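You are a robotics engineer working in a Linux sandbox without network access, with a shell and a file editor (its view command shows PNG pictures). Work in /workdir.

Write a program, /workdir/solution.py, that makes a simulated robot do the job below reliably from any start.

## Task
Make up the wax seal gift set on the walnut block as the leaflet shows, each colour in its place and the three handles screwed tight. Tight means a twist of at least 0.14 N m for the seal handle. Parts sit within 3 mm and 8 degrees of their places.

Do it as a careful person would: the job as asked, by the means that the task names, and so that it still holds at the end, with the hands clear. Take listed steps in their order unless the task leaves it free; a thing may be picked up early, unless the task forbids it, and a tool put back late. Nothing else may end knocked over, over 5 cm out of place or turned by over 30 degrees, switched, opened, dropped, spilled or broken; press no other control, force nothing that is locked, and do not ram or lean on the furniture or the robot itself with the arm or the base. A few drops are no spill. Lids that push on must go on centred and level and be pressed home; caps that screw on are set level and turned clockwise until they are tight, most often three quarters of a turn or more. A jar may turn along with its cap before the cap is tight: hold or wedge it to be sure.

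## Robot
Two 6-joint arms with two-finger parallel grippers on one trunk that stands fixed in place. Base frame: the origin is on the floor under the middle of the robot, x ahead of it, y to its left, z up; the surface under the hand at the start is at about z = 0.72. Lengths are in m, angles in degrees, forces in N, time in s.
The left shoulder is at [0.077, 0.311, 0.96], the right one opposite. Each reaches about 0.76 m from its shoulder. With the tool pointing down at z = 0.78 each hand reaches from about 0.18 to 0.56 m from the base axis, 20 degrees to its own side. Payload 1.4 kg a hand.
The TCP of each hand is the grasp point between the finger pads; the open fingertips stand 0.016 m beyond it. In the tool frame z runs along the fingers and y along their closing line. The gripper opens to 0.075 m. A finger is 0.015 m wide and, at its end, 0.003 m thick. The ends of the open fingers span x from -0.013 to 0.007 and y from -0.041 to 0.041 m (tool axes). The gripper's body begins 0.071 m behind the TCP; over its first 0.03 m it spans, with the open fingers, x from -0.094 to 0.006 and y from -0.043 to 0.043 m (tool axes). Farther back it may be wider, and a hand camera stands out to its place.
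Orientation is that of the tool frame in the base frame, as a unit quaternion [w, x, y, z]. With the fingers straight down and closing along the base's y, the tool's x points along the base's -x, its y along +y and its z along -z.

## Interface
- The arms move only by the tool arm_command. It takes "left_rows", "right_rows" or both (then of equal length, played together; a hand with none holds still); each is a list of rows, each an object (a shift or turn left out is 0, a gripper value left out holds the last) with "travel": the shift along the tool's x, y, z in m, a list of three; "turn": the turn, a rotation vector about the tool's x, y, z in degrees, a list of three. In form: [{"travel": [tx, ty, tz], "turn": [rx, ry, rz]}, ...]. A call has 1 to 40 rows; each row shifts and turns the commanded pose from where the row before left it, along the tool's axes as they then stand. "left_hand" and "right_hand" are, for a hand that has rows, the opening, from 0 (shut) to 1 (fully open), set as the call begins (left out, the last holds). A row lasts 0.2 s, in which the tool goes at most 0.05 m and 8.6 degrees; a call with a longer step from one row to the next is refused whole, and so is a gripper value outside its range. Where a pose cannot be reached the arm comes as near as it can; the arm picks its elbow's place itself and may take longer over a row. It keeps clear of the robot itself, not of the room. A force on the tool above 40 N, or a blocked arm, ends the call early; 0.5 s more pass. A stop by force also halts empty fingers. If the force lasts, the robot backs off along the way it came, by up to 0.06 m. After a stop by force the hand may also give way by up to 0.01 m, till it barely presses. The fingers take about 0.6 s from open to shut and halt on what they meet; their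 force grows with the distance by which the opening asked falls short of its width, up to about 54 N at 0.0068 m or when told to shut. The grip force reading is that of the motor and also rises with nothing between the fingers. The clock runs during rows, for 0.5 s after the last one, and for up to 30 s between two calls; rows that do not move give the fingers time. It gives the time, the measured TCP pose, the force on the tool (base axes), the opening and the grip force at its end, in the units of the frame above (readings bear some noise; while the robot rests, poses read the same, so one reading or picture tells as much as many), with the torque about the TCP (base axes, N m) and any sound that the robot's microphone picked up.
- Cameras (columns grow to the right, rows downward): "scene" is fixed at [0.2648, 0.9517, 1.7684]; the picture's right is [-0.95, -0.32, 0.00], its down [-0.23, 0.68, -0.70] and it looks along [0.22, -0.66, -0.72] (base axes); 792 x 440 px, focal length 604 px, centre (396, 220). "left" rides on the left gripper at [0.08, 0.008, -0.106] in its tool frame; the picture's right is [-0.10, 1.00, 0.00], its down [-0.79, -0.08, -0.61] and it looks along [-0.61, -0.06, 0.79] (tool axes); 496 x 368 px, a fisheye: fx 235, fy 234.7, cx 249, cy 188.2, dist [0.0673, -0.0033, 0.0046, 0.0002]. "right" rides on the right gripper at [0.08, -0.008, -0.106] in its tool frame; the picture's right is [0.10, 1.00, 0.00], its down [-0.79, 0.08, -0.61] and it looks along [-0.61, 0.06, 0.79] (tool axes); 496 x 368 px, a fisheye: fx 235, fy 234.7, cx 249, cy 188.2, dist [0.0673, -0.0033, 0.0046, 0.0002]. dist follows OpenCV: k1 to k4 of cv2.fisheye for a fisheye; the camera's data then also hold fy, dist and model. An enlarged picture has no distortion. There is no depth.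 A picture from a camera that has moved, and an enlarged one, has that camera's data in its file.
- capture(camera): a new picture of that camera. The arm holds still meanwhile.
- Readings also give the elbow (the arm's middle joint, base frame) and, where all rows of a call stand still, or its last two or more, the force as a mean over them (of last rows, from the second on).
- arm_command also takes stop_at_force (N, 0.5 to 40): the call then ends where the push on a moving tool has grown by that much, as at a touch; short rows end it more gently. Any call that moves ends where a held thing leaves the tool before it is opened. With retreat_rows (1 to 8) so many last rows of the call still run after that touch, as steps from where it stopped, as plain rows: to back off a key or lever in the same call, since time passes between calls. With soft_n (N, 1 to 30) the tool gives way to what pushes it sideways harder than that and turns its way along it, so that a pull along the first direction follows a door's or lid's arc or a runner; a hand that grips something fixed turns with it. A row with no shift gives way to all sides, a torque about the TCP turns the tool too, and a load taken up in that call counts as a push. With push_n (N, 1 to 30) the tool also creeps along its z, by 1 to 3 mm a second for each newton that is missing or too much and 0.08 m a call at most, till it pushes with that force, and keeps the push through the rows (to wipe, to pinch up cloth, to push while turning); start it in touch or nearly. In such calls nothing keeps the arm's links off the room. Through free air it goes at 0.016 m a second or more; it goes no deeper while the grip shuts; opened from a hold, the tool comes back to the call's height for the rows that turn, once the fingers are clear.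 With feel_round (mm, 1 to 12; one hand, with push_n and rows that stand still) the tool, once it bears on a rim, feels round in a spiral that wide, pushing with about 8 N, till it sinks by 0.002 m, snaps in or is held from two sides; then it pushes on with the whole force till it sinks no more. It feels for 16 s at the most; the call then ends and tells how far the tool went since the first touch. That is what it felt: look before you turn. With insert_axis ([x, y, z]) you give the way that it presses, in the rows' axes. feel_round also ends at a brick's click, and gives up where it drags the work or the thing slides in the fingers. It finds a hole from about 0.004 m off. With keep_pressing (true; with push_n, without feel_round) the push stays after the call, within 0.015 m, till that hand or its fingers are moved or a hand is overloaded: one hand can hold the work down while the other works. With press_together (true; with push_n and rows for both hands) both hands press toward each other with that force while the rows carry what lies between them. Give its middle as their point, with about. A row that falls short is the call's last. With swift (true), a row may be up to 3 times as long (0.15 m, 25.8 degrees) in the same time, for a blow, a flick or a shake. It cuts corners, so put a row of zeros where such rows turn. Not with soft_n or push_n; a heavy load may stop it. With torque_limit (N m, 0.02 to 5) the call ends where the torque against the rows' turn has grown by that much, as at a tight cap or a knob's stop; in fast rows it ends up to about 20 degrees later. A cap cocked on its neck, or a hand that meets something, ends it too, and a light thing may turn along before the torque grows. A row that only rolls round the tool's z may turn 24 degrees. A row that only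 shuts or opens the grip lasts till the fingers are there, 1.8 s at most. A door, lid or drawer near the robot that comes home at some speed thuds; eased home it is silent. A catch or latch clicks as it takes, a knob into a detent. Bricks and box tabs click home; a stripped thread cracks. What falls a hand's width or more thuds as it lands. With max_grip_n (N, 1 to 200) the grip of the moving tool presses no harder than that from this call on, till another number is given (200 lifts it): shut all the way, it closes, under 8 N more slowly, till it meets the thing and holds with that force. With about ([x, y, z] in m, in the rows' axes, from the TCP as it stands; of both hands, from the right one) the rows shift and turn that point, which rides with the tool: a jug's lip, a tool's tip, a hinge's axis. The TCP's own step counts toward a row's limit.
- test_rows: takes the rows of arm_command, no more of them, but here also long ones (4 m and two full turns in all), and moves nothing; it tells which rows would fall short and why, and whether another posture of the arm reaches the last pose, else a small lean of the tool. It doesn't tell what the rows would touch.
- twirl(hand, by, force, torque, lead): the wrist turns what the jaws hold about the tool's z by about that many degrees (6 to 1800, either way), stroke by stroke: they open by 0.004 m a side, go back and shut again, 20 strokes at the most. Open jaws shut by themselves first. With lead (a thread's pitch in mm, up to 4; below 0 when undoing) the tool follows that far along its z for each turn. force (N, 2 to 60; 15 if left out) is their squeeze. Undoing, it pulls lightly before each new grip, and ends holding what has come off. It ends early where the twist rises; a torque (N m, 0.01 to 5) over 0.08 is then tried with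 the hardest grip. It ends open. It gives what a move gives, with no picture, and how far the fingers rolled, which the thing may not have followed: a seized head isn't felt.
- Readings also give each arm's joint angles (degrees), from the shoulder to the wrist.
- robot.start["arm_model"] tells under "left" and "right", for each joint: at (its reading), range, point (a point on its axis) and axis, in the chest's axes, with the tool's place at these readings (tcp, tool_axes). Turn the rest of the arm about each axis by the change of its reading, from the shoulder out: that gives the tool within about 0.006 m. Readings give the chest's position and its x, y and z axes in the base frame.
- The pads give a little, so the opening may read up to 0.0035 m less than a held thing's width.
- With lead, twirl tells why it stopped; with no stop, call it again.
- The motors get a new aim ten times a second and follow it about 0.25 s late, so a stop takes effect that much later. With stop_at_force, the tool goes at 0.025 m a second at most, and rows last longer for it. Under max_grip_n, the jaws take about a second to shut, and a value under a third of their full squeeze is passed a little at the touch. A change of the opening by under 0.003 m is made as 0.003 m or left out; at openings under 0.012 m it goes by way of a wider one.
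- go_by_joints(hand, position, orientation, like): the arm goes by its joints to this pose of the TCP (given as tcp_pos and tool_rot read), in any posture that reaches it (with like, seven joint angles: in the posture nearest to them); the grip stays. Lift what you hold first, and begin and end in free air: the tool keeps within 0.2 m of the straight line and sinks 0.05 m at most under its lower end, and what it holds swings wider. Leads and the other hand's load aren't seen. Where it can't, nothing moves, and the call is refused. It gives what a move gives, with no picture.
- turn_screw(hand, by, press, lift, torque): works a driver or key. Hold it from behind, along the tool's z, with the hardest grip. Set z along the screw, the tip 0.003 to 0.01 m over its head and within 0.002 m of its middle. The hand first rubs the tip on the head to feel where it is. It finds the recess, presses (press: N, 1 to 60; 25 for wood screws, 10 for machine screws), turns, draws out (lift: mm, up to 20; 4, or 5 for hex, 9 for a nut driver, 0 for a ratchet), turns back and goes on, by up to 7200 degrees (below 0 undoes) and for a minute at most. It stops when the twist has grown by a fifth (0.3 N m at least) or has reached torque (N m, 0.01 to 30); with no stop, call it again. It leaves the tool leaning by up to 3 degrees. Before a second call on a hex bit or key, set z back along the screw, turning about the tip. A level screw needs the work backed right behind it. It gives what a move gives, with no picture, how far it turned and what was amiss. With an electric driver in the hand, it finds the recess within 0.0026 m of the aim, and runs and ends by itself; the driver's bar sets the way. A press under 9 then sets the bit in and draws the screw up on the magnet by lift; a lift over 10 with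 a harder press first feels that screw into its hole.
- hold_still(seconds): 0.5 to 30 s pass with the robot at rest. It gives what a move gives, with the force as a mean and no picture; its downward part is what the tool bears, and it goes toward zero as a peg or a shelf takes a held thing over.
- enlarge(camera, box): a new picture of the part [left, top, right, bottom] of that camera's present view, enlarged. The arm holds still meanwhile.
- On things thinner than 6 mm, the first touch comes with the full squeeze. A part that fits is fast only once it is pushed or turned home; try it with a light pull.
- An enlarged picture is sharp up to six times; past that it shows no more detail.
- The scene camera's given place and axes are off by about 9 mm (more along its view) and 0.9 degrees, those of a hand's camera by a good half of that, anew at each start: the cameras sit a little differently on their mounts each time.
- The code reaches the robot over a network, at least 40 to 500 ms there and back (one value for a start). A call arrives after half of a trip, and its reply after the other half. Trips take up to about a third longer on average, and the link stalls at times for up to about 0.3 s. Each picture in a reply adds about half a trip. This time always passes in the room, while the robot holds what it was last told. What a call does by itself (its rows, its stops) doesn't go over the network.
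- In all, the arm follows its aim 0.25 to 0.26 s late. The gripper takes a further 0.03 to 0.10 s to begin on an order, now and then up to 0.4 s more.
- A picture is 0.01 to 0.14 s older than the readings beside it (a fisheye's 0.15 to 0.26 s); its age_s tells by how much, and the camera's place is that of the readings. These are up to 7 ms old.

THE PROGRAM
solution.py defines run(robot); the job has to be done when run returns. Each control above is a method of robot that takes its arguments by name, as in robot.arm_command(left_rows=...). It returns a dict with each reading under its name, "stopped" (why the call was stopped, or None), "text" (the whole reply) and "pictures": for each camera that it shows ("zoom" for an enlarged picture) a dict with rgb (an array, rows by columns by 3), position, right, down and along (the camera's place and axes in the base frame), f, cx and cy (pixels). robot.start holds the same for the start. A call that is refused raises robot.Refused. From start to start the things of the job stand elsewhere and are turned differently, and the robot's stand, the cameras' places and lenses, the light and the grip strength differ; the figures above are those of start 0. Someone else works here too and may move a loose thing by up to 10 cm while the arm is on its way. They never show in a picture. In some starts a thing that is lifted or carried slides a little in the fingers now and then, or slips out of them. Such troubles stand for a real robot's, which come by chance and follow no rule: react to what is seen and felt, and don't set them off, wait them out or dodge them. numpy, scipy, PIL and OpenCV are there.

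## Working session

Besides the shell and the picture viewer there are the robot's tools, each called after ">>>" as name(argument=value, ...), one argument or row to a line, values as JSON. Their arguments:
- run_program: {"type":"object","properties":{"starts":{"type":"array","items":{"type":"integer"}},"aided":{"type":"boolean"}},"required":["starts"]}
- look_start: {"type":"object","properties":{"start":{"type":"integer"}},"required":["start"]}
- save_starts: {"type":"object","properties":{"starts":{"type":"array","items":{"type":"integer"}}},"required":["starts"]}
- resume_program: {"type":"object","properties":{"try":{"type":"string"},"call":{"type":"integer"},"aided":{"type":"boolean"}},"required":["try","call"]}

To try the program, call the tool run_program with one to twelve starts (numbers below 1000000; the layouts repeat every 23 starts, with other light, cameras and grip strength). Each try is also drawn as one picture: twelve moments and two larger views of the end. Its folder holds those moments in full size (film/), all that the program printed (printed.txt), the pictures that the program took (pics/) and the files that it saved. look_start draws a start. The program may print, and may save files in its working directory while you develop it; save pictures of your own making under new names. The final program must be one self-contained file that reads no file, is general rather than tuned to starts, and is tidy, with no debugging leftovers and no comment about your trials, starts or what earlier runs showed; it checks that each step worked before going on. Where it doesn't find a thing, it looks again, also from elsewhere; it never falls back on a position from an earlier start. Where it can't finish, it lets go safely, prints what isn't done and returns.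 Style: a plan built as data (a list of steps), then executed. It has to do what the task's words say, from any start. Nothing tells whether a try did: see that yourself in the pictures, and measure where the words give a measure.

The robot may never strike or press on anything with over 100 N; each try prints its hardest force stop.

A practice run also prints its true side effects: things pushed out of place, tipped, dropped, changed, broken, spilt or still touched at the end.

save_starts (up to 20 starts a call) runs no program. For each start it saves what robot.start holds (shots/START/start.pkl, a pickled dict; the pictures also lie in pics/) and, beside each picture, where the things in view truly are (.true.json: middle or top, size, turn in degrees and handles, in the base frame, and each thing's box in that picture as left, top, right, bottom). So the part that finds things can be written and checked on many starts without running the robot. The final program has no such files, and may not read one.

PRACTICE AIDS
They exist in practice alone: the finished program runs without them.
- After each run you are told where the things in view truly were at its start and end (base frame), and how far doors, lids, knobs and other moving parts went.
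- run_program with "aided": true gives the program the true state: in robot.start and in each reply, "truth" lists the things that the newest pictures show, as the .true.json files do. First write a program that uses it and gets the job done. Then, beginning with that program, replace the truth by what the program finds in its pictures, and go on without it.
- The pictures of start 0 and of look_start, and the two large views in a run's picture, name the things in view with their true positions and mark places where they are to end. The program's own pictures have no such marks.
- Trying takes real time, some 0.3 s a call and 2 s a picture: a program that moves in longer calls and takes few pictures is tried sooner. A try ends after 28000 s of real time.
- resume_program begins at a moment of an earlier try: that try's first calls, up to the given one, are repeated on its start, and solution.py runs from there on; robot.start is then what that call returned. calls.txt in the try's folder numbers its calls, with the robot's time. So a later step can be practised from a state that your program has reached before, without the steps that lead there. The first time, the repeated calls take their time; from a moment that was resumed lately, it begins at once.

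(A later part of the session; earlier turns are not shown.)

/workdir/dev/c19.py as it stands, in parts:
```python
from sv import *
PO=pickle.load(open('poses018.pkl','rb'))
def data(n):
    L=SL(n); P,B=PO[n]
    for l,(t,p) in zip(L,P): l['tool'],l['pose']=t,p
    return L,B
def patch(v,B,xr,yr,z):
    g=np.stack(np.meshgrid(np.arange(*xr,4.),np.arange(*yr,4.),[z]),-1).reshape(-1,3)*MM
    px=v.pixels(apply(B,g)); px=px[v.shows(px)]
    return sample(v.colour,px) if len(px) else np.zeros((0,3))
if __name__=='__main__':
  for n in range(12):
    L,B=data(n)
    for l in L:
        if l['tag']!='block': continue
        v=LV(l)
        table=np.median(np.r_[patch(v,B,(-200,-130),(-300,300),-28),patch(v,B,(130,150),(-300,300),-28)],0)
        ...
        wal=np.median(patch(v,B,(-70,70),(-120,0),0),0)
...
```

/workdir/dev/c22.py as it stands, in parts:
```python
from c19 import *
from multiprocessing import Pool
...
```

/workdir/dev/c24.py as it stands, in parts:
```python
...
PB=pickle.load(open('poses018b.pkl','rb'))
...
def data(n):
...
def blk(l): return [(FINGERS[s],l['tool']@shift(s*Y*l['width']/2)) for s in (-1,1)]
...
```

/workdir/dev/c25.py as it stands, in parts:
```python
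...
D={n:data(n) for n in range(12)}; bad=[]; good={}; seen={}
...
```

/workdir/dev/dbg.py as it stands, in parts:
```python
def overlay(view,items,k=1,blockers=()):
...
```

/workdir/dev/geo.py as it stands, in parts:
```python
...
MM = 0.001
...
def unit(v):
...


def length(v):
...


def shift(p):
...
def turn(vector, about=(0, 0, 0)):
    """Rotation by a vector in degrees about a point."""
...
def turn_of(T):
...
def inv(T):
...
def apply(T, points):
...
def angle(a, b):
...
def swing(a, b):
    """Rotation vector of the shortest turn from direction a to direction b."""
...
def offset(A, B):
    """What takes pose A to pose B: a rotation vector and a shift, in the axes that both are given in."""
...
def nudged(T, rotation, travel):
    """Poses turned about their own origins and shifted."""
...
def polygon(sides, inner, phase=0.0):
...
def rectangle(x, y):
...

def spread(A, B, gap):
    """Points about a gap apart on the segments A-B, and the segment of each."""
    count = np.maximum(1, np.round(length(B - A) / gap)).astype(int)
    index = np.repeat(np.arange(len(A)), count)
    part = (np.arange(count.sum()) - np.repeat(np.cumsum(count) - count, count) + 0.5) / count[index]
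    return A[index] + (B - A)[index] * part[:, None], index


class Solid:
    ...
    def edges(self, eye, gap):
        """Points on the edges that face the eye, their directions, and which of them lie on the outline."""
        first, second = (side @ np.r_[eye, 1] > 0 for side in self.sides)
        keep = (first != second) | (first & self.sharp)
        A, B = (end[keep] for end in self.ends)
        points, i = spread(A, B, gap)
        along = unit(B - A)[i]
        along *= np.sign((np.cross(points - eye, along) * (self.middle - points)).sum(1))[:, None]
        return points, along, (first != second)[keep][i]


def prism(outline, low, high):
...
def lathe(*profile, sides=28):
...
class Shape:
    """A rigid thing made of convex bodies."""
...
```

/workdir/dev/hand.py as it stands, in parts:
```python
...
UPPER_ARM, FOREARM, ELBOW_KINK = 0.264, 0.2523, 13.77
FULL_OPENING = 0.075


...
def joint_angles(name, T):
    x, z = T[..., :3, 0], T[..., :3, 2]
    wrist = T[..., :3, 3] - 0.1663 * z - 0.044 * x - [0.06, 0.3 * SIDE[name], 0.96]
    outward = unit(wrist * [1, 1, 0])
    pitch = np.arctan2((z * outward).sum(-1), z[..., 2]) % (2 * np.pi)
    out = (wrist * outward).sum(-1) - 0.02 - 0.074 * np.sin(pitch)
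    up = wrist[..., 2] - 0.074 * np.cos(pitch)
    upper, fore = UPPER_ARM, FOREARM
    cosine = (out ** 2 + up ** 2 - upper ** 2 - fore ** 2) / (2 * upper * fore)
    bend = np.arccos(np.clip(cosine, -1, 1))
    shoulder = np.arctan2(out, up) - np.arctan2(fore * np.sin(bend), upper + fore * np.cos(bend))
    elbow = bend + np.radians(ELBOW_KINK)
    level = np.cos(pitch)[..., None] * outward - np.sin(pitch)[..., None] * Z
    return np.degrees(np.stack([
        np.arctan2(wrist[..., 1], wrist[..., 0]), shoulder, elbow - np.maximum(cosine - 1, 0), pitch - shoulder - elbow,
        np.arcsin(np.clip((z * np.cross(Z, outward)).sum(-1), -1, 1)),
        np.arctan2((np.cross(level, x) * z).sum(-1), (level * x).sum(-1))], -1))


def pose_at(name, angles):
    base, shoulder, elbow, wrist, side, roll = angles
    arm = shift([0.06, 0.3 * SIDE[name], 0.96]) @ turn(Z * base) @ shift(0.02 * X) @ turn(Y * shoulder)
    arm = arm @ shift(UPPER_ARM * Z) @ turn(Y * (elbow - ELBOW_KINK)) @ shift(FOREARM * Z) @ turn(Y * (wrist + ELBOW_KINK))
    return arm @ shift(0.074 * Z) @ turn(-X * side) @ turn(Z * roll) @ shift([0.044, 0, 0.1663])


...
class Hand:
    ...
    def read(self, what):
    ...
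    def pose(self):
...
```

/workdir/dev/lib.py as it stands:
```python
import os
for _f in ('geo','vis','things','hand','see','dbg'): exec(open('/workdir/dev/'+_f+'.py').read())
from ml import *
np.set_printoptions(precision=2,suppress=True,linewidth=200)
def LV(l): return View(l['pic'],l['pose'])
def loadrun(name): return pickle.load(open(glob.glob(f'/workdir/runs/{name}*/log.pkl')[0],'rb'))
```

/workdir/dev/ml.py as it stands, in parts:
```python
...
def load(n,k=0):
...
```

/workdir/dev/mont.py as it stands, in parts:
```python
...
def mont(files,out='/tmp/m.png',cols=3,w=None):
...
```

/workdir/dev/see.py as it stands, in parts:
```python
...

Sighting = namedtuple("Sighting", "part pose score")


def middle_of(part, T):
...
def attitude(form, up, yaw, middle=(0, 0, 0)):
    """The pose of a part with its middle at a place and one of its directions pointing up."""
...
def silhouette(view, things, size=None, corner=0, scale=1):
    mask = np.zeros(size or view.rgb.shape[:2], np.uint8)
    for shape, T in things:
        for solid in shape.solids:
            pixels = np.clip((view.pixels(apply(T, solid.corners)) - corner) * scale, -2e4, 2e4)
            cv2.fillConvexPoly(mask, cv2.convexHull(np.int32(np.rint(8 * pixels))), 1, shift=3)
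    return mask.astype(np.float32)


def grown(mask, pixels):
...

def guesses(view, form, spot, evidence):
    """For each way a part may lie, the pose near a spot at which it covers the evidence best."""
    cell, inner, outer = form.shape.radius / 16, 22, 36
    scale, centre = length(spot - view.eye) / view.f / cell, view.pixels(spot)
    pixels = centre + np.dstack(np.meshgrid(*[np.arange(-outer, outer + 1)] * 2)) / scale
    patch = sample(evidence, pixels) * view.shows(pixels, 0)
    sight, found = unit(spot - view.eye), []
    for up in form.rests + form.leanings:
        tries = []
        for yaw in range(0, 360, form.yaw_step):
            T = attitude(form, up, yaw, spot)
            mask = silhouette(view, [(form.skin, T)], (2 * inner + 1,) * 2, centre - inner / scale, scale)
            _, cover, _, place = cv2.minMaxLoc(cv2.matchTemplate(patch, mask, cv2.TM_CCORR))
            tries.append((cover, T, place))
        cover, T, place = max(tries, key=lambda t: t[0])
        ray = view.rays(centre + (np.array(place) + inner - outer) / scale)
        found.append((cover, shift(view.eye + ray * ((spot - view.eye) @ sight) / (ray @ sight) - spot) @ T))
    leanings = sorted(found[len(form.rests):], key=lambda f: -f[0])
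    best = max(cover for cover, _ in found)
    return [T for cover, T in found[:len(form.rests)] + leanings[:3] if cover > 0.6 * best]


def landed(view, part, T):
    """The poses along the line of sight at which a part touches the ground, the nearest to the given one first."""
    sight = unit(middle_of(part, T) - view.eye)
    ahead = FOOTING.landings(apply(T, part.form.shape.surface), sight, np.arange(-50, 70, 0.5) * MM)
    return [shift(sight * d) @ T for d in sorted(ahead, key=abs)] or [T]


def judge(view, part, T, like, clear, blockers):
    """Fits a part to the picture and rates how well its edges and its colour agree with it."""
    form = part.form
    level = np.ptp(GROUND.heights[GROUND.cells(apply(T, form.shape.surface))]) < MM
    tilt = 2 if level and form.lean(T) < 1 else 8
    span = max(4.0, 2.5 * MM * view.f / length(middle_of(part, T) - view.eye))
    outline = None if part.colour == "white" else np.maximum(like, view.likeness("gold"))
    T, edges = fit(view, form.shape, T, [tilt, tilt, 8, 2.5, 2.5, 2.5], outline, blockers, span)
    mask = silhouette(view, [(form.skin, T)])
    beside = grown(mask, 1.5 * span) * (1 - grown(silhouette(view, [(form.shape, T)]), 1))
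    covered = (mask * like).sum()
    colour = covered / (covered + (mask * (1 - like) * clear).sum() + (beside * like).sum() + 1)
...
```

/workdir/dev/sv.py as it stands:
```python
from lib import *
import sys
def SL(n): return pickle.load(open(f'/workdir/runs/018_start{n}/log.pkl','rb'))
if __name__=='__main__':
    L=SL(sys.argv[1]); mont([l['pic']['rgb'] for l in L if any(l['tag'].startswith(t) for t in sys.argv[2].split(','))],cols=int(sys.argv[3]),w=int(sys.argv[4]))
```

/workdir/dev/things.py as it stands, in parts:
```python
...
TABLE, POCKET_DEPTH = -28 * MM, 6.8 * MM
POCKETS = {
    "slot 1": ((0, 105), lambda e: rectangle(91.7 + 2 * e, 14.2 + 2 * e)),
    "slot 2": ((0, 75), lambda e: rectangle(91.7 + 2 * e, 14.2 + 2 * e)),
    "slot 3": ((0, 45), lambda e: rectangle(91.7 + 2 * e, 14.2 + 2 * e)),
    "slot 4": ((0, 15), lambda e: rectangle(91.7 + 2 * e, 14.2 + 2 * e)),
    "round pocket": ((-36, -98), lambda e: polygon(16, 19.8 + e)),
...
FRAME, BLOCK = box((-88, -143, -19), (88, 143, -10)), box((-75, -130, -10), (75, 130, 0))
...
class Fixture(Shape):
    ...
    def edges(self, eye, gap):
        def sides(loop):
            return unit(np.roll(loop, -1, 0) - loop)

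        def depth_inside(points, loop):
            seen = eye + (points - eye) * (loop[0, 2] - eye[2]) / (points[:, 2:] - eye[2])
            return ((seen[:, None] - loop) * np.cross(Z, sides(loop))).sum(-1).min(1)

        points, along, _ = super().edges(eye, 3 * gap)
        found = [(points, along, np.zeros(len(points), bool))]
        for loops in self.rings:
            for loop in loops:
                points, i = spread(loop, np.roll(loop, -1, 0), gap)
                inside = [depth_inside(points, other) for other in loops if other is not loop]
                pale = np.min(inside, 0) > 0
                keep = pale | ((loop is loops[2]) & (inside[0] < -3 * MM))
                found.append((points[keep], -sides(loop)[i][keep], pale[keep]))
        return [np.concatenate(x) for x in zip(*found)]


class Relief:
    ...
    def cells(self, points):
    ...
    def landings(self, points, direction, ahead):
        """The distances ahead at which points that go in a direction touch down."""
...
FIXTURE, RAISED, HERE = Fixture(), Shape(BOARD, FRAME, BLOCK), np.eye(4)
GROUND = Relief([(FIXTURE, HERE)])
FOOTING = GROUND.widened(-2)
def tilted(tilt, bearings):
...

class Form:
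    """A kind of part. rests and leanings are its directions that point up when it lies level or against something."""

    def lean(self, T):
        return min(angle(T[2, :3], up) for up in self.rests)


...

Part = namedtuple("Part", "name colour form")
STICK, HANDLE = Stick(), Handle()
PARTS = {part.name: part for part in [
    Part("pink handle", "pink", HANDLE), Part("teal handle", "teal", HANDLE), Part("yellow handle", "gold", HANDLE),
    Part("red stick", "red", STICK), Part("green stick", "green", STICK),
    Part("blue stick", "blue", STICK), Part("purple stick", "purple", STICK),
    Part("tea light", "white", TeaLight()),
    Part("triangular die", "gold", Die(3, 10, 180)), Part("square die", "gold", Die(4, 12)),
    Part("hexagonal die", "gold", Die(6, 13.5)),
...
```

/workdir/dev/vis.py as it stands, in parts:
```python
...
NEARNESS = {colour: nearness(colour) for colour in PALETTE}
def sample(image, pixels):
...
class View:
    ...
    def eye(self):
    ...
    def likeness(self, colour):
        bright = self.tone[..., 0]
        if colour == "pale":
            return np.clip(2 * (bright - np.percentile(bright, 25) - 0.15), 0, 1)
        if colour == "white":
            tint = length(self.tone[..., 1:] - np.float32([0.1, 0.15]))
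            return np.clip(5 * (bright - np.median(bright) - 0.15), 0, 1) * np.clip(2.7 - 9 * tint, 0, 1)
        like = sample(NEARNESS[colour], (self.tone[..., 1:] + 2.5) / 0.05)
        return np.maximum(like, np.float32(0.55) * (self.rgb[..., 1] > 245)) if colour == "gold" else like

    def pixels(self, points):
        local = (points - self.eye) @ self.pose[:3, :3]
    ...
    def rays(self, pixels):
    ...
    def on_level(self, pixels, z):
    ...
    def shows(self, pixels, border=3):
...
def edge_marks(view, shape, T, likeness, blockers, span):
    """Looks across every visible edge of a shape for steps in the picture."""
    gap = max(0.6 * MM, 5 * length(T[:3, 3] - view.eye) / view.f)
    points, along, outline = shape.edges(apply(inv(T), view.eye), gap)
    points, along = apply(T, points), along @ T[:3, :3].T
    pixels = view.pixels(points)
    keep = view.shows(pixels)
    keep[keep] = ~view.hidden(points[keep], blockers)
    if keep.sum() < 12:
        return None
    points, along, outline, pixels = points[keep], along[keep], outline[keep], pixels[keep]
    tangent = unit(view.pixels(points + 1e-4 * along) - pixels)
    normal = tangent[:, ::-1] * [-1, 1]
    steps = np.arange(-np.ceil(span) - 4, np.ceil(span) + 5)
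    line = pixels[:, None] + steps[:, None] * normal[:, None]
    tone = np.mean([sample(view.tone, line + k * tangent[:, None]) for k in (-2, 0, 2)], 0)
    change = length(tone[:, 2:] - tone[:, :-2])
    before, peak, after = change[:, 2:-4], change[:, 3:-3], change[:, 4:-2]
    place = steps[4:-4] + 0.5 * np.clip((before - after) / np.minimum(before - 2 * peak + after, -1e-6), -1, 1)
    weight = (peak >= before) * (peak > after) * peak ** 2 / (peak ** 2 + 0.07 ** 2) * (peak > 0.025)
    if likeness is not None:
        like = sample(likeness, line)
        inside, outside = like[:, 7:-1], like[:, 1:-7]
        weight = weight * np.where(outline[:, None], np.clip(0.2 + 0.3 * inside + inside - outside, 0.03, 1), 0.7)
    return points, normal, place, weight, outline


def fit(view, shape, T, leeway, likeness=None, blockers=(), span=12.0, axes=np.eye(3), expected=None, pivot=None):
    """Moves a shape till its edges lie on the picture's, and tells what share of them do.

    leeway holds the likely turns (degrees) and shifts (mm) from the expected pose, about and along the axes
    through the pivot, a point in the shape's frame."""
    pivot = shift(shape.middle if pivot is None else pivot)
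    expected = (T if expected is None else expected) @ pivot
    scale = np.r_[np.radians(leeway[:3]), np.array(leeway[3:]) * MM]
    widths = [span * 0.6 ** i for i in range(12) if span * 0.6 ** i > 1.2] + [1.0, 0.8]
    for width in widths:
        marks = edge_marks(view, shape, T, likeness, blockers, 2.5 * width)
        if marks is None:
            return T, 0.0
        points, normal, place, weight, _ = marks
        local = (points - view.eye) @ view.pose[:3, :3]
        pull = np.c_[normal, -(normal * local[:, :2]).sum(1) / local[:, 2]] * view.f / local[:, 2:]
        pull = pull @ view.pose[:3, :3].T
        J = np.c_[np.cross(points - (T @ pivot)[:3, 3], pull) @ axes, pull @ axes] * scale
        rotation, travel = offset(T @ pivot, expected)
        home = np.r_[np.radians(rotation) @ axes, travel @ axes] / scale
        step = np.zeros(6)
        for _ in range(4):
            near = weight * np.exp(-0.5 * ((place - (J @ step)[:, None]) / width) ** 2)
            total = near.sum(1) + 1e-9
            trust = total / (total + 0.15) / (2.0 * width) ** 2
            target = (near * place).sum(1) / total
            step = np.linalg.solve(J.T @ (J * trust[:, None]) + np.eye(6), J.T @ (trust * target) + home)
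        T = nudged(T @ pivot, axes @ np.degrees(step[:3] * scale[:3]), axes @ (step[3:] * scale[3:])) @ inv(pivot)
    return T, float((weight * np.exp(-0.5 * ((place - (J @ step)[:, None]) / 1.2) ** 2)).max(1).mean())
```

```bash
cd /workdir/dev; python - <<'E'
s=open('vis.py').read()
a=s.index('def fit(')
s=s[:a]+'''def fit(view, shape, T, turns, shifts, blockers, likeness=None, span=12.0, expected=None, pivot=None):
    """Moves a shape till its edges lie on the picture's, and tells what share of them do.

    turns (degrees, about the pivot) and shifts (mm) tell how far it is likely to be from the expected pose:
    one number, one for each axis, or three directions as columns."""
    pivot = shift(shape.middle if pivot is None else pivot)
    expected = (T if expected is None else expected) @ pivot
    turns, shifts = (np.array(v) if np.ndim(v) == 2 else np.eye(3) * v for v in (turns, shifts))
    widths = [span * 0.6 ** i for i in range(12) if span * 0.6 ** i > 1.2] + [1.0, 0.8]
    for width in widths:
        marks = edge_marks(view, shape, T, likeness, blockers, 2.5 * width)
        if marks is None:
            return T, 0.0
        points, normal, place, weight = marks
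        local = (points - view.eye) @ view.pose[:3, :3]
        pull = np.c_[normal, -(normal * local[:, :2]).sum(1) / local[:, 2]] * view.f / local[:, 2:]
        pull = pull @ view.pose[:3, :3].T
        J = np.c_[np.cross(points - (T @ pivot)[:3, 3], pull) @ np.radians(turns), pull @ shifts * MM]
        rotation, travel = offset(T @ pivot, expected)
        home = np.r_[inv(turns) @ rotation, inv(shifts) @ travel / MM]
        step = np.zeros(6)
        for _ in range(4):
            near = weight * np.exp(-0.5 * ((place - (J @ step)[:, None]) / width) ** 2)
            total = near.sum(1) + 1e-9
            trust = total / (total + 0.15) / (2.0 * width) ** 2
            target = (near * place).sum(1) / total
            step = np.linalg.solve(J.T @ (J * trust[:, None]) + np.eye(6), J.T @ (trust * target) + home)
        T = nudged(T @ pivot, turns @ step[:3], shifts @ step[3:] * MM) @ inv(pivot)
    return T, float((weight * np.exp(-0.5 * ((place - (J @ step)[:, None]) / 1.2) ** 2)).max(1).mean())
'''
s=s.replace("return points, normal, place, weight, outline","return points, normal, place, weight")
s=s.replace('''        like = sample(NEARNESS[colour], (self.tone[..., 1:] + 2.5) / 0.05)
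        return np.maximum(like, np.float32(0.55) * (self.rgb[..., 1] > 245)) if colour == "gold" else like
''','''        like = sample(NEARNESS[colour], (self.tone[..., 1:] + 2.5) / 0.05)
        glare = (self.rgb[..., 1] > 225) * (self.tone[..., 1] < 0.15) * np.clip(0.5 + 2 * self.tone[..., 2], 0, 1)
        return np.maximum(like, glare) if colour == "gold" else like
''')
open('vis.py','w').write(s)

s=open('geo.py').read()
s=s.replace('''def spread(A, B, gap):
    """Points about a gap apart on the segments A-B, and the segment of each."""
    count = np.maximum(1, np.round(length(B - A) / gap)).astype(int)''','''def spread(A, B, gap):
    """Points about a gap apart on the segments A-B, and the segment of each."""
    count = np.maximum(1, np.round(length(B - A) / gap)).astype(int)''')
s=s.replace("        points, i = spread(A, B, gap)\n        along = unit(B - A)[i]","        points, i = spread(A, B, gap * np.clip(length(B - A) / (30 * MM), 1, 3))\n        along = unit(B - A)[i]")
open('geo.py','w').write(s)

s=open('things.py').read()
s=s.replace("super().edges(eye, 3 * gap)","super().edges(eye, gap)")
s=s.replace('''    Part("pink handle", "pink", HANDLE), Part("teal handle", "teal", HANDLE), Part("yellow handle", "gold", HANDLE),
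''','')
s=s.replace('''    Part("triangular die",''','''    Part("pink handle", "pink", HANDLE), Part("teal handle", "teal", HANDLE), Part("yellow handle", "gold", HANDLE),
    Part("triangular die",''')
open('things.py','w').write(s)

s=open('see.py').read()
a=s.index('def guesses(')
s=s[:a]+'''def guesses(view, form, spot, evidence):
    """Poses near a spot at which a part, lying one way or another, covers the evidence well."""
    cell, inner, outer = form.shape.radius / 16, 22, 36
    scale, centre = length(spot - view.eye) / view.f / cell, view.pixels(spot)
    pixels = centre + np.dstack(np.meshgrid(*[np.arange(-outer, outer + 1)] * 2)) / scale
    patch = sample(evidence, pixels) * view.shows(pixels, 0)
    sight, tries, kept = unit(spot - view.eye), [], []
    for up, yaw in product(form.rests + form.leanings, range(0, 360, form.yaw_step)):
        T = attitude(form, up, yaw, spot)
        mask = silhouette(view, [(form.skin, T)], (2 * inner + 1,) * 2, centre - inner / scale, scale)
        _, cover, _, place = cv2.minMaxLoc(cv2.matchTemplate(patch, mask, cv2.TM_CCORR))
        tries.append((cover * form.usual(T) ** 0.5, T, place))
    tries.sort(key=lambda t: -t[0])
    for cover, T, place in tries:
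        if len(kept) == form.guesses or cover < 0.7 * tries[0][0]:
            break
        if all(form.apart(T, other) > 20 for other in kept):
            ray = view.rays(centre + (np.array(place) + inner - outer) / scale)
            kept.append(shift(view.eye + ray * ((spot - view.eye) @ sight) / (ray @ sight) - spot) @ T)
    return kept


def landed(view, part, T):
    """The poses along the line of sight at which a part touches the ground, the nearest to the given one first."""
    sight = unit(middle_of(part, T) - view.eye)
    ahead = FOOTING.landings(apply(T, part.form.shape.surface), sight, np.arange(-80, 80, 0.5) * MM)
    return [shift(sight * d) @ T for d in sorted(ahead, key=abs)] or [T]


def judge(view, part, T, like, clear, blockers):
    """Fits a part to the picture and rates how well its edges, its colour and its footing agree."""
    form, sight = part.form, middle_of(part, T) - view.eye
    distance, sight = length(sight), unit(sight)
    level = np.ptp(GROUND.heights[GROUND.cells(apply(T, form.shape.surface))]) < MM
    tilt = 2 if level and form.lean(T) < 1 else 8
    slack = (3 + 25 * distance * length(sight[:2]) / abs(sight[2])) / abs(sight[2])
    span = max(4.0, 3 * MM * view.f / distance)
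    outline = None if part.colour == "white" else np.maximum(like, view.likeness("gold"))
    T, edges = fit(view, form.shape, T, [tilt, tilt, 8], 2.5 * np.eye(3) + np.outer(sight, sight) * slack / 2,
                   blockers, outline, span)
    mask = silhouette(view, [(form.skin, T)])
    beside = grown(mask, span) * (1 - grown(silhouette(view, [(form.shape, T)]), 1))
    covered = (mask * like).sum()
    colour = covered / (covered + (mask * (1 - like) * clear).sum() + (beside * like).sum() + 1)
    whole = min(1, 1.3 * covered / (mask.sum() + 1)) * view.shows(view.pixels(apply(T, form.shape.corners))).mean()
    resting = landed(view, part, T)[0]
    footing = 0.5 + 0.5 / (1 + (length(resting[:3, 3] - T[:3, 3]) / MM / slack / 2) ** 2)
    footing *= np.interp(form.lean(T), [4, 10], [1, 0.7 if level else 1])
    return Sighting(part, resting, edges * colour * np.sqrt(whole) * footing * form.usual(T))


def colour_map(view, colour):
    """How much each pixel looks like a part of this colour, given what of the fixture lies behind it."""
    like = view.likeness(colour)
    if colour == "green":
        rim = silhouette(view, [(Shape(FRAME), HERE)]) * (1 - silhouette(view, [(Shape(BLOCK), HERE)]))
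        return like * (1 - 0.5 * grown(rim, 4))
    if colour == "gold":
        dull = np.clip(6 * (view.tone[..., 2] - 0.3), 0, 1) * (abs(view.tone[..., 1] - 0.35) < 0.3)
        return np.maximum(like, dull * (1 - grown(silhouette(view, [(FIXTURE, HERE)]), 4)))
    return like


def detect(view, parts, blockers):
    """The parts that show in a picture."""
    found, blockers = [], list(blockers)
    taken = grown(silhouette(view, blockers), 2)
    for colour in dict.fromkeys(part.colour for part in parts):
        like = colour_map(view, colour) * (1 - taken)
        left = grown(grown(np.uint8(like > 0.6), -3), 3)
        while left.any():
            _, labels, stats, centres = cv2.connectedComponentsWithStats(left)
            blob = 1 + stats[1:, cv2.CC_STAT_AREA].argmax()
            ray = view.rays(centres[blob])
            distance = min(GROUND.landings((view.eye - 8 * MM * Z)[None], ray, np.arange(0.04, 1, MM)), default=1)
            spot, area = view.eye + distance * ray, stats[blob, cv2.CC_STAT_AREA] * (distance / view.f / MM) ** 2
            best = None
            if 50 < area < 4000 and -0.34 < spot[0] < 0.3 and abs(spot[1]) < 0.56:
                clear = 1 - taken
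                sightings = [judge(view, part, T, like, clear, blockers + [(RAISED, HERE)])
                             for part in parts if part.colour == colour and area > 0.12 * (part.form.shape.radius / MM) ** 2
                             for guess in guesses(view, part.form, spot, like - (1 - like) * clear)
                             for T in landed(view, part, guess)]
                best = max(sightings, key=lambda s: s.score, default=None)
            if best and best.score > 0.15:
                found.append(best)
                blockers.append((best.part.form.shape, best.pose))
                mask = grown(silhouette(view, blockers[-1:]), MM * view.f / distance)
                taken, like = np.maximum(taken, mask), like * (1 - mask)
                left = grown(grown(left * np.uint8(1 - mask), -3), 3)
            else:
                left[labels == blob] = 0
    return found


def localise(view, tool, blockers):
    """The tool's pose as the fixture's edges in a picture tell it, and how well they agree."""
    pale, wrist, best = view.likeness("pale"), apply(tool, WRIST), (HERE, 0.0)
    for away in (0, 2.2, 4.4):
        for bearing in range(0, 360, 45 if away else 360):
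            start = turn(away * (view.pose @ turn(Z * bearing))[:3, 0], wrist)
            T, score = fit(view, FIXTURE, start, 2, 5, blockers, pale, 16, expected=HERE, pivot=wrist)
            best = max(best, (T, score * (1 - 0.02 * length(turn_of(T)))), key=lambda b: b[1])
        if best[1] > 0.48 or best[1] == 0:
            break
    return inv(best[0]) @ tool, best[1]
'''
open('see.py','w').write(s)

s=open('hand.py').read()
s=s.replace("FULL_OPENING = 0.075\n","WRIST = np.array([-0.044, 0, -0.1663])\nFULL_OPENING = 0.075\n")
s=s.replace("T[..., :3, 3] - 0.1663 * z - 0.044 * x - [","T[..., :3, 3] + T[..., :3, :3] @ WRIST - [").replace("shift([0.044, 0, 0.1663])","shift(-WRIST)")
open('hand.py','w').write(s)

s=open('things.py').read()
a=s.index('class Form:'); b=s.index('Part = namedtuple')
s=s[:a]+'''def spins(count, axis=Z, about=(0, 0, 0)):
    return np.array([turn(axis * 360 * i / count, about) for i in range(count)])


class Form:
    """A kind of part. rests and leanings are its directions that point up when it lies level or against something;
    turns are those that leave it as it was."""

    def lean(self, T):
        return min(angle(T[2, :3], up) for up in self.rests)

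    def usual(self, T):
        return 0.9 + 0.1 * T[2, :3] @ self.rests[0]

    def apart(self, A, B):
        """The angle between two poses."""
        traces = (A[:3, :3].T @ B[:3, :3] * self.turns[:, :3, :3]).sum((1, 2))
        return np.degrees(np.arccos(np.clip((traces.max() - 1) / 2, -1, 1)))


class Stick(Form):
    shape = skin = Shape(prism(rectangle(90, 13), 0, 15))
    rests, leanings, yaw_step, guesses = [Z, Y], [unit(Z + Y), unit(Z - Y)], 6, 4
    turns = (spins(2)[:, None] @ spins(2, X, shape.middle)).reshape(-1, 4, 4)


class TeaLight(Form):
    shape, skin = Shape(lathe((0, 18.9), (16, 18.9))), Shape(lathe((15.5, 18.9), (16, 18.9)))
    rests, leanings, yaw_step, guesses = [Z], tilted(22, [0]), 45, 5
    turns = spins(36)


class Die(Form):
    yaw_step, guesses = 12, 10

    def __init__(self, sides, inner, phase=0):
        stud = lathe((16, 3.95), (23.5, 3.95), (25, 2.95), sides=20)
        self.shape = self.skin = Shape(prism(polygon(sides, inner, phase), 0, 16), stud)
        bearings = np.linspace(0, 360 / sides, 12 // sides, endpoint=False)
        self.rests = [Z] + tilted(90, [phase])
        self.leanings = tilted(21, bearings) + tilted(42, bearings) + tilted(150, bearings[::2])
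        self.turns = spins(sides)


class Handle(Form):
    shape = Shape(lathe((0, 7.9), (12, 7.9)), lathe((12, 7.9), (16.5, 9.4), (26, 6.9)),
                  lathe((26, 6.9), (50, 13.45), (66, 13.45), (70, 11.3), (75, 5.9)))
    skin = Shape(*shape.solids[1:])
    rests, leanings, yaw_step, guesses = tilted(83, [0]) + [Z], tilted(105, [0]), 10, 5
    turns = spins(36)


'''+s[b:]
open('things.py','w').write(s)
E
python - <<'E'
import sys; sys.path.insert(0,'/workdir/dev')
from lib import *
for p in PARTS.values():
    if 'die' in p.name: print(p.name,p.form.rests[1],p.form.shape.solids[0].planes[:,:3].round(2).tolist())
E
```

```text
triangular die [-1.  0.  0.] [[-1.0, 0.0, -0.0], [-0.0, -0.0, -1.0], [0.0, -0.0, 1.0], [0.5, -0.87, 0.0], [0.5, 0.87, 0.0]]
square die [1. 0. 0.] [[-1.0, 0.0, -0.0], [-0.0, -1.0, -0.0], [0.0, 0.0, -1.0], [-0.0, -0.0, 1.0], [0.0, 1.0, -0.0], [1.0, -0.0, -0.0]]
hexagonal die [1. 0. 0.] [[-1.0, -0.0, 0.0], [-0.5, -0.87, 0.0], [-0.5, 0.87, -0.0], [0.0, 0.0, -1.0], [-0.0, -0.0, 1.0], [0.5, -0.87, 0.0], [0.5, 0.87, -0.0], [1.0, -0.0, 0.0]]
```

```bash
cd /workdir/dev; sed -i 's/tilted(90, \[phase\])/tilted(90, [phase + 180])/' things.py; export OMP_NUM_THREADS=1; time python c22.py; python c24.py close; python c25.py close .45
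```

```text
[0.34 0.37 0.42 0.47 0.52 0.56 0.64]
time 2.45
0 11  green stick 0.48 [ 96. 303.  -9.] tilt 60 | true stick d 5 tilt 0
2 7 MAIN hexagonal die 0.53 [-137.  -36.  -12.] tilt 14 | true hexagonal die d 4 tilt 0
2 10  red stick 0.46 [ 55. 373.  -9.] tilt 4 | true stick d 13 tilt 0
2 12  blue stick 0.47 [135. 282. -20.] tilt 1 | true stick d 22 tilt 0
3 8  green stick 0.52 [-117.   89.  -11.] tilt 6 | true stick d 46 tilt 90
3 8  green stick 0.52 [-116.   -3.  -10.] tilt 22 | true stick d 53 tilt 90
3 8  blue stick 0.53 [-165.   46.  -20.] tilt 86 | true stick d 34 tilt 90
3 8 MISSED close sealing wax stick
5 8 MAIN tea light 0.75 [-139.  261.  -16.] tilt 13 | true tea light d 4 tilt 0
6 19  teal handle 0.49 [-122. -264.   -5.] tilt 79 | true handle d 5 tilt 103
6 21 MAIN triangular die 0.50 [ 132. -229.  -18.] tilt 91 | true triangular die d 10 tilt 90
7 8  blue stick 0.51 [-69. 379. -10.] tilt 42 | true stick d 3 tilt 11
8 11 MAIN blue stick 0.64 [ -7. 342.  -9.] tilt 5 | true stick d 9 tilt 0
9 11  blue stick 0.62 [-140.  375.  -20.] tilt 1 | true stick d 2 tilt 90
9 18 MAIN hexagonal die 0.35 [  96. -281.   -5.] tilt 93 | true square die d 8 tilt 0
9 22 MISSED close seal handle
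10 8 MAIN green stick 0.45 [-116.  100.  -12.] tilt 2 | true stick d 25 tilt 8
10 8  purple stick 0.55 [-171.   95.  -20.] tilt 0 | true stick d 32 tilt 8
10 10 MAIN blue stick 0.83 [-134.  235.  -13.] tilt 5 | true stick d 15 tilt 9
10 11  blue stick 0.47 [-135.  225.  -11.] tilt 30 | true stick d 6 tilt 9
10 19 MAIN triangular die 0.61 [ -68. -365.   -7.] tilt 159 | true triangular die d 5 tilt 0
11 12  purple stick 0.45 [ 78. 376. -10.] tilt 66 | true stick d 3 tilt 12
tea light 11 score [0.74 0.74 0.79] d [1.5  2.38] tilt [1.18 2.12]
stick 44 score [0.41 0.55 0.69] d [1.48 4.  ] tilt [1.58 4.68]
handle 35 score [0.42 0.55 0.8 ] d [1.24 4.09] tilt [1.52 4.97]
square die 11 score [0.46 0.56 0.63] d [1.06 1.46] tilt [0.83 3.98]
hexagonal die 11 score [0.54 0.61 0.64] d [1.06 1.3 ] tilt [0.65 2.02]
triangular die 10 score [0.58 0.59 0.64] d [5.32 5.76] tilt [1.57 4.16]
weak [(3, 'stick', 0), (9, 'handle', np.float64(0.31)), (10, 'stick', 0)]
real	1m12.317s
user	2m3.962s
sys	0m0.186s
```

```bash
cd /workdir/dev; cat > c27.py <<'E'
from c24 import *
out=[]
for a in sys.argv[1:]:
    n,i=map(int,a.split('/')); L,TR=data(n); l=L[i]; v=LV(l); S=detect(v,list(PARTS.values()),blk(l))
    im=overlay(v,[(s.part.form.shape,s.pose,(0,255,0)) for s in S]+[(FIXTURE,HERE,(255,0,0))])
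    cv2.putText(im,a+' q%.2f'%PB[n][0][i][2],(30,30),0,.8,(255,255,0),2); out.append(im)
mont(out,cols=3)
E
python c27.py 3/8 10/8 9/18 9/22 10/19 10/10
```

```text
(no output)
```

View /tmp/m.png

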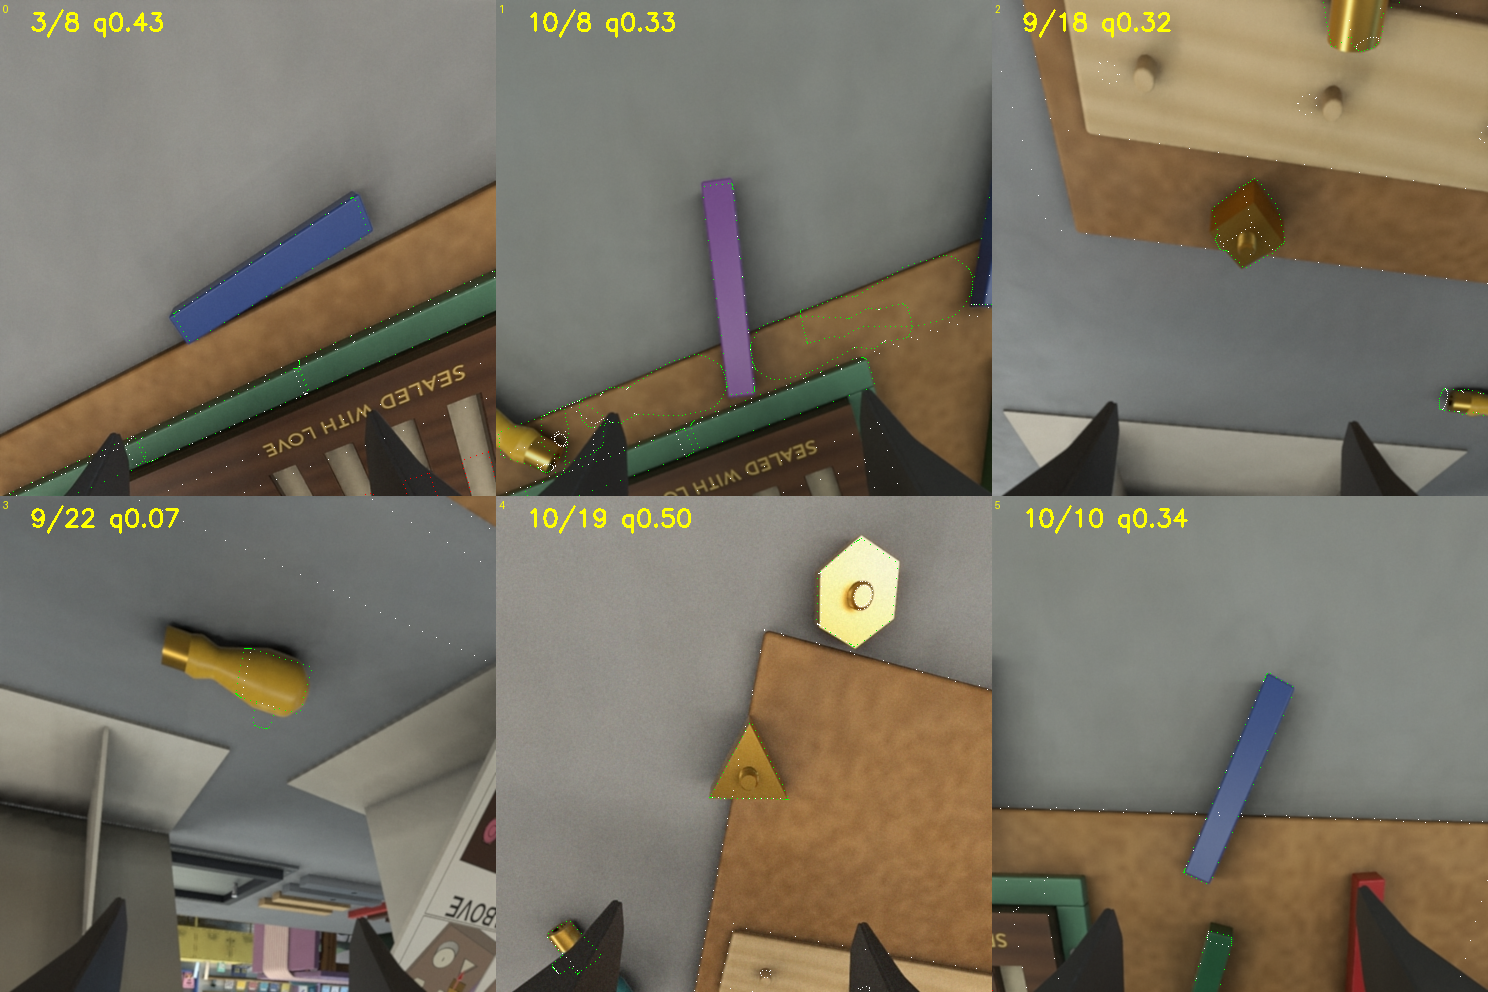

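```bash
cd /workdir/dev; python - <<'E'
s=open('see.py').read()
a=s.index('def localise(')
s=s[:a]+'''def localise(view, tool, blockers):
    """The tool's pose as the fixture in a picture tells it, and how well the edges agree."""
    coarse, middle = 6, view.rays(view.centre)
    distance = min(length(view.on_level(view.centre, TABLE) - view.eye), 0.5)
    reach = int(0.045 / distance * view.f / coarse)
    signs = np.dstack([np.clip(5 * (view.tone[..., 1] - 0.13), 0, 1), view.likeness("green")])
    signs = (2 * signs - 1) * (1 - silhouette(view, blockers))[..., None]
    signs = cv2.resize(signs, None, fx=1 / coarse, fy=1 / coarse, interpolation=cv2.INTER_AREA)

    def agreement(T, reach):
        size = tuple(n + 2 * reach for n in signs.shape[:2])
        board, rim, block, floors = (silhouette(view, [(shape, T)], size, (0.5 - reach) * coarse, 1 / coarse)
                                     for shape in (FIXTURE, Shape(FRAME), Shape(BLOCK), FLOORS))
        expected = np.dstack([board - rim * (1 - block) - floors, rim * (1 - block)])
        return cv2.matchTemplate(2 * expected - 1, signs, cv2.TM_CCORR) / signs.size

    pale, wrist, tries = view.likeness("pale"), apply(tool, WRIST), []
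    away = np.dstack(np.meshgrid(*[np.arange(reach, -reach - 1, -1)] * 2))
    j, i = np.unravel_index((agreement(HERE, reach) - 0.03 * (length(away) / reach) ** 2).argmax(), away.shape[:2])
    travel = distance * (view.rays(view.centre + coarse * away[j, i]) - middle)
    lever = view.eye + distance * middle - wrist
    for start in (HERE, shift(travel), turn(swing(lever, lever + travel), wrist)):
        T, score = fit(view, FIXTURE, start, 2, 5, blockers, pale, 14, expected=HERE, pivot=wrist)
        tries.append((score + 3 * agreement(T, 0).item() - 0.01 * length(turn_of(T)), inv(T) @ tool, score))
    return max(tries, key=lambda t: t[0])[1:]
'''
s=s.replace('''            pixels = np.clip((view.pixels(apply(T, solid.corners)) - corner) * scale, -2e4, 2e4)
            cv2.fillConvexPoly(mask, cv2.convexHull(np.int32(np.rint(8 * pixels))), 1, shift=3)''','''            points = apply(T, solid.corners)
            if ((points - view.eye) @ view.pose[:3, 2]).min() < NEAREST:
                points = apply(T, spread(*solid.ends, 0.01)[0])
                points = points[(points - view.eye) @ view.pose[:3, 2] > NEAREST]
            if len(points):
                pixels = (view.pixels(points) - corner) * scale
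                cv2.fillConvexPoly(mask, cv2.convexHull(np.int32(np.rint(8 * pixels))), 1, shift=3)''')
s=s.replace('Sighting = namedtuple("Sighting", "part pose score")','Sighting = namedtuple("Sighting", "part pose score")\nNEAREST = 0.02')
open('see.py','w').write(s)
s=open('things.py').read()
s=s.replace("GROUND = Relief","FLOORS = Shape(*[prism(outline(-1) + middle, -4, -3) for middle, outline in POCKETS.values()])\nGROUND = Relief")
s=s.replace("return 0.9 + 0.1 * T[2, :3] @ self.rests[0]","return np.interp(T[2, :3] @ self.rests[0], [-0.9, -0.1, 1], [0.55, 0.88, 1])")
open('things.py','w').write(s)
E
export OMP_NUM_THREADS=1; time python c22.py; python c24.py close; python c25.py close .45
```

```text
[0.35 0.38 0.43 0.49 0.54 0.58 0.65]
time 2.31
0 11  green stick 0.48 [ 96. 303.  -9.] tilt 60 | true stick d 5 tilt 0
2 10  red stick 0.46 [ 54. 373.  -9.] tilt 4 | true stick d 13 tilt 0
2 12  blue stick 0.46 [136. 282. -20.] tilt 1 | true stick d 22 tilt 0
5 8 MAIN tea light 0.78 [-139.  260.  -16.] tilt 13 | true tea light d 4 tilt 0
6 19  teal handle 0.49 [-122. -264.   -5.] tilt 79 | true handle d 5 tilt 103
6 21 MAIN triangular die 0.50 [ 132. -229.  -18.] tilt 91 | true triangular die d 10 tilt 90
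7 7 MAIN green stick 0.66 [-137.  137.  -20.] tilt 1 | true stick d 3 tilt 90
8 11 MAIN blue stick 0.64 [ -7. 342.  -9.] tilt 5 | true stick d 9 tilt 0
9 11  blue stick 0.62 [-140.  375.  -20.] tilt 1 | true stick d 2 tilt 90
9 22 MISSED close seal handle
10 8  yellow handle 0.65 [-130.  -42.   -5.] tilt 79 | true handle d 8 tilt 97
10 11  blue stick 0.47 [-135.  225.  -11.] tilt 30 | true stick d 6 tilt 9
10 19 MAIN triangular die 0.63 [ -70. -366.   -3.] tilt 15 | true triangular die d 6 tilt 0
11 12  purple stick 0.47 [ 78. 376. -10.] tilt 66 | true stick d 3 tilt 12
tea light 11 score [0.75 0.75 0.79] d [1.48 2.29] tilt [1.11 2.04]
stick 46 score [0.42 0.55 0.71] d [1.48 4.13] tilt [1.62 5.16]
handle 35 score [0.41 0.55 0.8 ] d [1.27 4.06] tilt [1.52 4.96]
square die 12 score [0.46 0.56 0.63] d [1.01 1.31] tilt [0.76 2.21]
hexagonal die 12 score [0.54 0.57 0.64] d [1.19 2.07] tilt [0.9  2.47]
triangular die 10 score [0.58 0.59 0.65] d [5.32 5.92] tilt [2.2  8.93]
weak [(9, 'handle', 0)]
real	0m35.368s
user	1m8.031s
sys	0m0.175s
```

```bash
cd /workdir/dev; export OMP_NUM_THREADS=1; python c24.py survey; python c25.py survey .45 | cut -c1-400 | tail -42; python - <<'E'
import sys; sys.argv=['','survey']
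from c24 import *
R=pickle.load(open('/tmp/det_survey.pkl','rb')); D={n:data(n)[1] for n in range(12)}; F=[]
for n,i,t,S in R:
    for name,T,s in S:
        c=middle_of(PARTS[name],T)
        if min(length(c-x[1]) for x in D[n])>.035: F.append((round(s,2),n,i,name,(c*1000).round().tolist()))
print(len(F),sorted(F)[::-1][:12])
E
```

```text
time 2.74
0 3  green stick 0.50 [ 92. 305.  -7.] tilt 53 | true stick d 5 tilt 0
0 4  blue stick 0.53 [  1. 399. -19.] tilt 1 | true stick d 3 tilt 90
0 13  square die 0.67 [ 100. -280.   -7.] tilt 90 | true square die d 2 tilt 0
2 6  blue stick 0.46 [128. 296. -16.] tilt 5 | true stick d 11 tilt 0
3 6  blue stick 0.61 [-132.   47.  -19.] tilt 6 | true stick d 3 tilt 90
4 5  blue stick 0.47 [110. 308.  -9.] tilt 40 | true stick d 4 tilt 0
4 6  red stick 0.50 [-145.  188.  -20.] tilt 0 | true stick d 2 tilt 90
6 6  red stick 0.52 [ 95. 174.  -0.] tilt 42 | true stick d 20 tilt 0
6 16  triangular die 0.49 [ 125. -227.   -6.] tilt 40 | true triangular die d 23 tilt 90
7 6  green stick 0.66 [-138.  139.  -20.] tilt 1 | true stick d 2 tilt 90
7 12  pink handle 0.68 [127. -94.  -7.] tilt 83 | true handle d 6 tilt 96
7 14  triangular die 0.53 [ -74. -359.   -1.] tilt 18 | true triangular die d 6 tilt 0
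9 5  red stick 0.48 [ 26. 305. -11.] tilt 1 | true stick d 11 tilt 0
9 5  blue stick 0.69 [-141.  376.  -21.] tilt 1 | true stick d 2 tilt 90
9 6  green stick 0.66 [-133.  174.  -12.] tilt 25 | true stick d 2 tilt 13
10 6  yellow handle 0.68 [-130.  -41.   -6.] tilt 81 | true handle d 7 tilt 97
11 6  red stick 0.60 [-139.  234.  -20.] tilt 0 | true stick d 2 tilt 90
11 6  yellow handle 0.47 [ -42. -175.   -7.] tilt 83 | true hexagonal die d 16 tilt 0
11 17  yellow handle 0.48 [ -36. -169.   -7.] tilt 83 | true hexagonal die d 19 tilt 0
11 18  square die 0.56 [-110.  -98.   -2.] tilt 18 | true square die d 7 tilt 0
stick 74 score [0.19 0.39 0.63] d [1.4  5.18] tilt [1.26 4.1 ]
tea light 25 score [0.3  0.5  0.66] d [0.89 2.02] tilt [0.83 2.37]
hexagonal die 19 score [0.45 0.52 0.59] d [0.92 1.58] tilt [1.07 2.04]
triangular die 17 score [0.35 0.48 0.57] d [5.23 5.77] tilt [0.75 2.27]
handle 65 score [0.22 0.5  0.69] d [1.58 4.32] tilt [1.57 7.16]
square die 16 score [0.35 0.48 0.55] d [0.92 1.7 ] tilt [1.1  2.51]
weak [(6, 'triangular die', np.float64(0.31))]
64 [(np.float64(0.38), 6, 13, 'tea light', [-41.0, -109.0, 10.0]), (np.float64(0.38), 5, 13, 'tea light', [-39.0, -102.0, 8.0]), (np.float64(0.34), 7, 12, 'tea light', [-40.0, -103.0, 8.0]), (np.float64(0.34), 3, 14, 'tea light', [-42.0, -113.0, 11.0]), (np.float64(0.34), 1, 13, 'tea light', [-43.0, -109.0, 11.0]), (np.float64(0.33), 11, 15, 'tea light', [238.0, 167.0, -20.0]), (np.float64(0.33), 11, 15, 'tea light', [-44.0, -113.0, 11.0]), (np.float64(0.32), 2, 14, 'tea light', [-42.0, -110.0, 11.0]), (np.float64(0.31), 10, 14, 'tea light', [-43.0, -113.0, 12.0]), (np.float64(0.31), 7, 15, 'yellow handle', [92.0, -277.0, -7.0]), (np.float64(0.31), 4, 13, 'tea light', [-40.0, -102.0, 8.0]), (np.float64(0.29), 8, 14, 'tea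 light', [-40.0, -105.0, 8.0])]
```

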